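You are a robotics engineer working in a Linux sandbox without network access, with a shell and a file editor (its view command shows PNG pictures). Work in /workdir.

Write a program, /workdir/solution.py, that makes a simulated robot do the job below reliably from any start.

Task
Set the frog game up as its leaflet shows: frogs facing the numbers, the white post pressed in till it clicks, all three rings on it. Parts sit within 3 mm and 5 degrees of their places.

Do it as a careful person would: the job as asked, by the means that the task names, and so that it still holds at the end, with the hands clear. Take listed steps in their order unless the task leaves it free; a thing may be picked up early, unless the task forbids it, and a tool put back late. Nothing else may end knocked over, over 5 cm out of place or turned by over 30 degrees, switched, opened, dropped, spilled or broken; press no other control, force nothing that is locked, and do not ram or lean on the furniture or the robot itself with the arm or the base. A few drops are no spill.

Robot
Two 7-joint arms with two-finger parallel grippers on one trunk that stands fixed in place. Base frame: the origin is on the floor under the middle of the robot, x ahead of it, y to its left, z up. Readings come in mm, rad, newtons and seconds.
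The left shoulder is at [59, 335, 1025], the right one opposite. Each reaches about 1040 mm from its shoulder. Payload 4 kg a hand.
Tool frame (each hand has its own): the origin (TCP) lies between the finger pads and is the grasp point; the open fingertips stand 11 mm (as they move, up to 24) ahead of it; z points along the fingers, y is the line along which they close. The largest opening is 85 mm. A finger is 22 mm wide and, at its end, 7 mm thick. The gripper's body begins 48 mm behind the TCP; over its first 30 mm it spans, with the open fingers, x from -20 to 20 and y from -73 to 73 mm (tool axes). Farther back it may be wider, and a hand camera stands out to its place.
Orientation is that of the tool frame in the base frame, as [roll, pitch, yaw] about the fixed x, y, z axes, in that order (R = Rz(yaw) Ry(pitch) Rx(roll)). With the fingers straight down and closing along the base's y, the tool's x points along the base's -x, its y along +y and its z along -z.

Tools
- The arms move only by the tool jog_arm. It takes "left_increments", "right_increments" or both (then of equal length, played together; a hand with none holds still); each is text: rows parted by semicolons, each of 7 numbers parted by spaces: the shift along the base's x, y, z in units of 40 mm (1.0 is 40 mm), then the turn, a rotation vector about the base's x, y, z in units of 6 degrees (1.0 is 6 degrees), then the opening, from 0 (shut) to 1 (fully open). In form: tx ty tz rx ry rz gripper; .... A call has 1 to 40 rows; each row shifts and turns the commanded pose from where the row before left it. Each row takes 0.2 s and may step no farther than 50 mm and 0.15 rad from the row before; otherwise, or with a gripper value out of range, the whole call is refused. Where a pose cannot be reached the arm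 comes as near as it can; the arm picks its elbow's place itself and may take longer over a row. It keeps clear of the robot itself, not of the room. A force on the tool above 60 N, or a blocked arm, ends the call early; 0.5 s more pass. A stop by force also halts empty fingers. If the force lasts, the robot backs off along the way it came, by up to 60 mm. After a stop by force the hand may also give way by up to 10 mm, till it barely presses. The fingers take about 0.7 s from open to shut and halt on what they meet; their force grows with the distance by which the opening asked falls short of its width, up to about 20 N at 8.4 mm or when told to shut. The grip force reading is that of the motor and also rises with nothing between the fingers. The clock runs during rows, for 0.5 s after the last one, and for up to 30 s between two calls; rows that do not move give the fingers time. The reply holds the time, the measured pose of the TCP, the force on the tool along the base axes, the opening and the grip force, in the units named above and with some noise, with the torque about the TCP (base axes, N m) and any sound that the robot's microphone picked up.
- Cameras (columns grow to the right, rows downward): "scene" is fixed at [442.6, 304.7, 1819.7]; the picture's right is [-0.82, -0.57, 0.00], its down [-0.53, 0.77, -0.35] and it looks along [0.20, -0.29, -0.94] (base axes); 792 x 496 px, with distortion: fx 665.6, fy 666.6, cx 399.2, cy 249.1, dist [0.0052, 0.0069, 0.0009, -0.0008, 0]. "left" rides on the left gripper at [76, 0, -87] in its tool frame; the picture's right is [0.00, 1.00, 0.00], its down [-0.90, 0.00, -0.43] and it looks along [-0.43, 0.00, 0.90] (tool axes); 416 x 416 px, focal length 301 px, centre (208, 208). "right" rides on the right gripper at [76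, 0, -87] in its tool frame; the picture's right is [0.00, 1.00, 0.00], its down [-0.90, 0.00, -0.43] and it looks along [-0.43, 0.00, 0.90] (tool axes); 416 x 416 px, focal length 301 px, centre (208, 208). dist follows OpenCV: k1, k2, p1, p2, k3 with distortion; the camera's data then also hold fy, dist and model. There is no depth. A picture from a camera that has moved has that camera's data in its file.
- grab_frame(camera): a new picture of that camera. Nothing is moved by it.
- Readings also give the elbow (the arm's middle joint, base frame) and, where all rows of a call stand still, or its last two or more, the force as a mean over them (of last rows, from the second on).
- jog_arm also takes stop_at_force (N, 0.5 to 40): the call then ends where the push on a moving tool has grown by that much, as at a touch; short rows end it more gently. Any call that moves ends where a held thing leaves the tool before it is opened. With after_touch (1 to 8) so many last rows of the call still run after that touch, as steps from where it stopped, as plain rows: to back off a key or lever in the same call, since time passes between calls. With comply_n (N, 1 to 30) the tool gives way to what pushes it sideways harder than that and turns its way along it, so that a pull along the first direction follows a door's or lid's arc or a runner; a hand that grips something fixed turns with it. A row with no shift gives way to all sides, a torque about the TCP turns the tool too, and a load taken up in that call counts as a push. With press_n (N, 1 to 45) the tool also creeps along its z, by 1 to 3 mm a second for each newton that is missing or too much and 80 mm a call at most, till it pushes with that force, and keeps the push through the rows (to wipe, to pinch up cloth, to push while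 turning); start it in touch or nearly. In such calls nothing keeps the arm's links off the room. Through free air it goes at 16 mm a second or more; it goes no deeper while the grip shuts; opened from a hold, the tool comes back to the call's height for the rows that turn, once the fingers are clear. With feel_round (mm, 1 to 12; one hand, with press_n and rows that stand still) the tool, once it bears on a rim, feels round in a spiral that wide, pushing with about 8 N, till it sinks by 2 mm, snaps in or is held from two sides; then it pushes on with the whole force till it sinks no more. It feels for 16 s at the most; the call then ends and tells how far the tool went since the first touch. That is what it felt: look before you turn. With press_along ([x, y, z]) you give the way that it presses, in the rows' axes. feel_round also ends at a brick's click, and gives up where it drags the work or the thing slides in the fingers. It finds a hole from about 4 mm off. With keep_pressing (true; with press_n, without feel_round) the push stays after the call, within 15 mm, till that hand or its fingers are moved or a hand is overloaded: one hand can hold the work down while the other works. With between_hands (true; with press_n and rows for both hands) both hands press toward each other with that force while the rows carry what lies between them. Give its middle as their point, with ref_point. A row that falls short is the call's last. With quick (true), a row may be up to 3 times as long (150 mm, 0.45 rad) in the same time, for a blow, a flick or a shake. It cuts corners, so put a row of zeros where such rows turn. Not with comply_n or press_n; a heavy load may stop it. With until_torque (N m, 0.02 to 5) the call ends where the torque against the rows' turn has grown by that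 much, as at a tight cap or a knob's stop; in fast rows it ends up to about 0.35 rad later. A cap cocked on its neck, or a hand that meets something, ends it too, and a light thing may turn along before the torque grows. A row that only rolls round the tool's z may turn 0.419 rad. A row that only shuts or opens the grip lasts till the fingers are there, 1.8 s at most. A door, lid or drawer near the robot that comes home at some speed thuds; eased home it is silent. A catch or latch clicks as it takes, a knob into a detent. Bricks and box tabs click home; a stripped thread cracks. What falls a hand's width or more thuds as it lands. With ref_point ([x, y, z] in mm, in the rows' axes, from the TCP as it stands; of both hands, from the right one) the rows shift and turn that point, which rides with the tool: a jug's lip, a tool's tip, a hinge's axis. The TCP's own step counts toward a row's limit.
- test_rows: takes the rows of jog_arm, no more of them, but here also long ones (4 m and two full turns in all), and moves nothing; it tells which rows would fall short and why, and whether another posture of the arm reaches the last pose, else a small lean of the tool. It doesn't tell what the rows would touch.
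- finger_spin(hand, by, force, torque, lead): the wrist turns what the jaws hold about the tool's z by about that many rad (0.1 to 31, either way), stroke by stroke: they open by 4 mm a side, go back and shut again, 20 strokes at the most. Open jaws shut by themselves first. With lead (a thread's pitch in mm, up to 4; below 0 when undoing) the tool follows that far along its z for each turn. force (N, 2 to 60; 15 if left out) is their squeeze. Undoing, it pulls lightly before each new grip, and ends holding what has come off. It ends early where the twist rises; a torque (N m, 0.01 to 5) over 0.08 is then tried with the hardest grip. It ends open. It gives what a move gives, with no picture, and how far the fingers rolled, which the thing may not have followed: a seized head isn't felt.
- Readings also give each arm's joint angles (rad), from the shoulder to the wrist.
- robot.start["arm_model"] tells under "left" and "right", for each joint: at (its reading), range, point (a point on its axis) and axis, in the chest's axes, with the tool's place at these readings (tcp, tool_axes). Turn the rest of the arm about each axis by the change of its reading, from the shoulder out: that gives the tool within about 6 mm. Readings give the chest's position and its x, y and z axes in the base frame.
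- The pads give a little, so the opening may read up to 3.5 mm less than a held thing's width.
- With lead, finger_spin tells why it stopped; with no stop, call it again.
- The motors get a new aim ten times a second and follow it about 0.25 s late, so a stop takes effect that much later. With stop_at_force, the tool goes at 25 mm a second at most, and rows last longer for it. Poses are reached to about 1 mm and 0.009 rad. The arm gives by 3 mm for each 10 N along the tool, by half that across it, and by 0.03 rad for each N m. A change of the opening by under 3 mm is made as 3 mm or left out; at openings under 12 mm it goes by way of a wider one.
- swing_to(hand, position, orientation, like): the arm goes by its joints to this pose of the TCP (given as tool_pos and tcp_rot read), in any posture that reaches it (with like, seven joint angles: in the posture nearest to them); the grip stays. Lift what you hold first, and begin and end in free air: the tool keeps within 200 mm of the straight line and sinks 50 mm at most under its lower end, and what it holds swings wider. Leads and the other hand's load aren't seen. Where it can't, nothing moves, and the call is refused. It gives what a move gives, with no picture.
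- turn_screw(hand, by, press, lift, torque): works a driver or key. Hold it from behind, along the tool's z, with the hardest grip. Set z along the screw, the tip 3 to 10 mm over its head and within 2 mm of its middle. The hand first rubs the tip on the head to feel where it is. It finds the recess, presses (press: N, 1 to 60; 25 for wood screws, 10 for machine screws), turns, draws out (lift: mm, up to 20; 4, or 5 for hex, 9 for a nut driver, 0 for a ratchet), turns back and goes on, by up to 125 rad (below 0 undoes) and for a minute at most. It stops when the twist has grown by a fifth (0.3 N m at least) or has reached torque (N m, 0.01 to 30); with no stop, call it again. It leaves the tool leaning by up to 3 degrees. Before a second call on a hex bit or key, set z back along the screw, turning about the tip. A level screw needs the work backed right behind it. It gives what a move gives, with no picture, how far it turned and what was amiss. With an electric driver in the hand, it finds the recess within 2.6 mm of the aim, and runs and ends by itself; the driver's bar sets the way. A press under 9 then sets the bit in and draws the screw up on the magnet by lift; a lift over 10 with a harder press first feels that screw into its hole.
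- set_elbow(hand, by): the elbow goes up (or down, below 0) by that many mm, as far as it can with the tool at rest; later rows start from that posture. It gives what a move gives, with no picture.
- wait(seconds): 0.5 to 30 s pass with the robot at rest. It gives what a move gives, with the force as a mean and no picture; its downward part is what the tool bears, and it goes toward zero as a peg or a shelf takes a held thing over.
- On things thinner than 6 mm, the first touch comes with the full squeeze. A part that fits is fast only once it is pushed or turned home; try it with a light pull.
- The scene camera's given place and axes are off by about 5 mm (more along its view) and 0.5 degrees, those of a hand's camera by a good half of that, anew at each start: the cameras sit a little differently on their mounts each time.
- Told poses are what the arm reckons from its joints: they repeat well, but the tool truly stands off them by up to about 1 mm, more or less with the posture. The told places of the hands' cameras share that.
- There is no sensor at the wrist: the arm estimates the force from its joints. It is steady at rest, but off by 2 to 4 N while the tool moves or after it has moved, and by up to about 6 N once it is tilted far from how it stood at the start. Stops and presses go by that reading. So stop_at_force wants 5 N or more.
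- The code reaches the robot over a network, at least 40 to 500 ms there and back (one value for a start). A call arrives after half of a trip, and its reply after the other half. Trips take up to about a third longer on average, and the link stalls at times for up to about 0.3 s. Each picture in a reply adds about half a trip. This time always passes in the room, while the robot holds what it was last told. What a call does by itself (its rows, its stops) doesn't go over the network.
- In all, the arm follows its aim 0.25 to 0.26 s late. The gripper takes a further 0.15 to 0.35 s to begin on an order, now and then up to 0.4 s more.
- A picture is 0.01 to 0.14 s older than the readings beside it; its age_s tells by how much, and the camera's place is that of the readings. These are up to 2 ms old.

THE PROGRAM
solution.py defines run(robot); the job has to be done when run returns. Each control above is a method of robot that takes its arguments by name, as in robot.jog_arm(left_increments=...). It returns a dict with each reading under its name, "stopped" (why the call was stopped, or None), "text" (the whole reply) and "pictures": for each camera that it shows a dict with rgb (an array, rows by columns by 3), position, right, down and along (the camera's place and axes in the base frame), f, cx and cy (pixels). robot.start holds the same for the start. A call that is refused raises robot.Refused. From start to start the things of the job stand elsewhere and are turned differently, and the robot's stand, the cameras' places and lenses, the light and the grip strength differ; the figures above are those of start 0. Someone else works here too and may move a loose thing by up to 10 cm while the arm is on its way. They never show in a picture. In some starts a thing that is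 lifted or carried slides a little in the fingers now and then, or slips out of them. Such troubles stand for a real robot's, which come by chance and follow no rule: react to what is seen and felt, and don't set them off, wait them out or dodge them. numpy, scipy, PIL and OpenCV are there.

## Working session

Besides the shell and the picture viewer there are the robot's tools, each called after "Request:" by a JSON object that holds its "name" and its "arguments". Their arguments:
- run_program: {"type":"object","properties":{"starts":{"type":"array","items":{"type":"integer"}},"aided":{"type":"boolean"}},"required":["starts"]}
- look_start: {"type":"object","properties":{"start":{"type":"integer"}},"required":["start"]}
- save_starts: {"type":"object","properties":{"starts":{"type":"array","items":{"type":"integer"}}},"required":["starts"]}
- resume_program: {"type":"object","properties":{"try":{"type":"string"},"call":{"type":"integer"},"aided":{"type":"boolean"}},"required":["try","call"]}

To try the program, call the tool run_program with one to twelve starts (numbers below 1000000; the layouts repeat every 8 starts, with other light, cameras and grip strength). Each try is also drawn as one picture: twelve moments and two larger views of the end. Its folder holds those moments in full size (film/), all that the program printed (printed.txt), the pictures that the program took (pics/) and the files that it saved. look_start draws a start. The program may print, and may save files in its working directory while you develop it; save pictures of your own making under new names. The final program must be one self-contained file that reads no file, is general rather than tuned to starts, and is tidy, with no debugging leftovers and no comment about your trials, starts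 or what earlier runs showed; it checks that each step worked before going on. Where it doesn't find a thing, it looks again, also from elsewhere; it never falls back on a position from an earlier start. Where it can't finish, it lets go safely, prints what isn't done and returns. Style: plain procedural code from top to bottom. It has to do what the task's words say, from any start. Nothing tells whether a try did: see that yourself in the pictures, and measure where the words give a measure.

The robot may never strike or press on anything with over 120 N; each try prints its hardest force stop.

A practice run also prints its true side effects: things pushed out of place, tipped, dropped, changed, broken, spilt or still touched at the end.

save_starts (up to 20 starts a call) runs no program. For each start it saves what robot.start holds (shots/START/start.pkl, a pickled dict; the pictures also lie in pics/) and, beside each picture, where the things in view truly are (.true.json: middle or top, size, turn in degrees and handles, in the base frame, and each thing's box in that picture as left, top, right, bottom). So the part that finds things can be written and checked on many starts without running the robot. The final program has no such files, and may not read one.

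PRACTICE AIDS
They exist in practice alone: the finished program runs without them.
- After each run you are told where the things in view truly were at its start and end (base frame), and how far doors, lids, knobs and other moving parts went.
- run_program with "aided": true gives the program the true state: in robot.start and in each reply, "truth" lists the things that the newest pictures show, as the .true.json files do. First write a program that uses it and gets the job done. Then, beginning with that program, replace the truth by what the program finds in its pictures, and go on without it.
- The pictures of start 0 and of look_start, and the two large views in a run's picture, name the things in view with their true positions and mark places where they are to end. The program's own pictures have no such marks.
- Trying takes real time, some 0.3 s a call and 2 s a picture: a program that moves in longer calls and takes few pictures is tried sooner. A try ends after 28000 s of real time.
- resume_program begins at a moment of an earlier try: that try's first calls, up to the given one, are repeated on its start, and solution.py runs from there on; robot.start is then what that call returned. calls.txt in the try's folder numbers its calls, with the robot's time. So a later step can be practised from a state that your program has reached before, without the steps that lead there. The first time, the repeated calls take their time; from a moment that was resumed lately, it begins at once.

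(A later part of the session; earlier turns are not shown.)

View /workdir/v/c108.png

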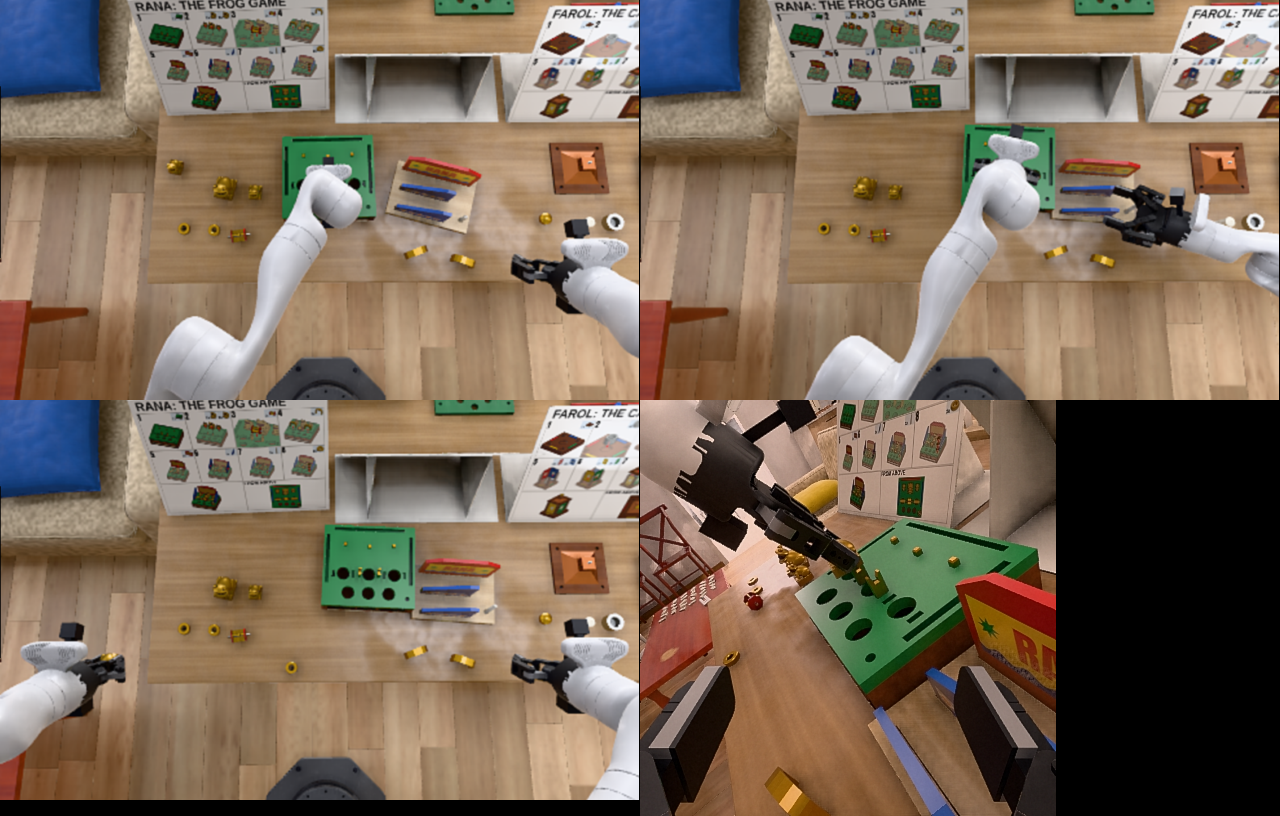

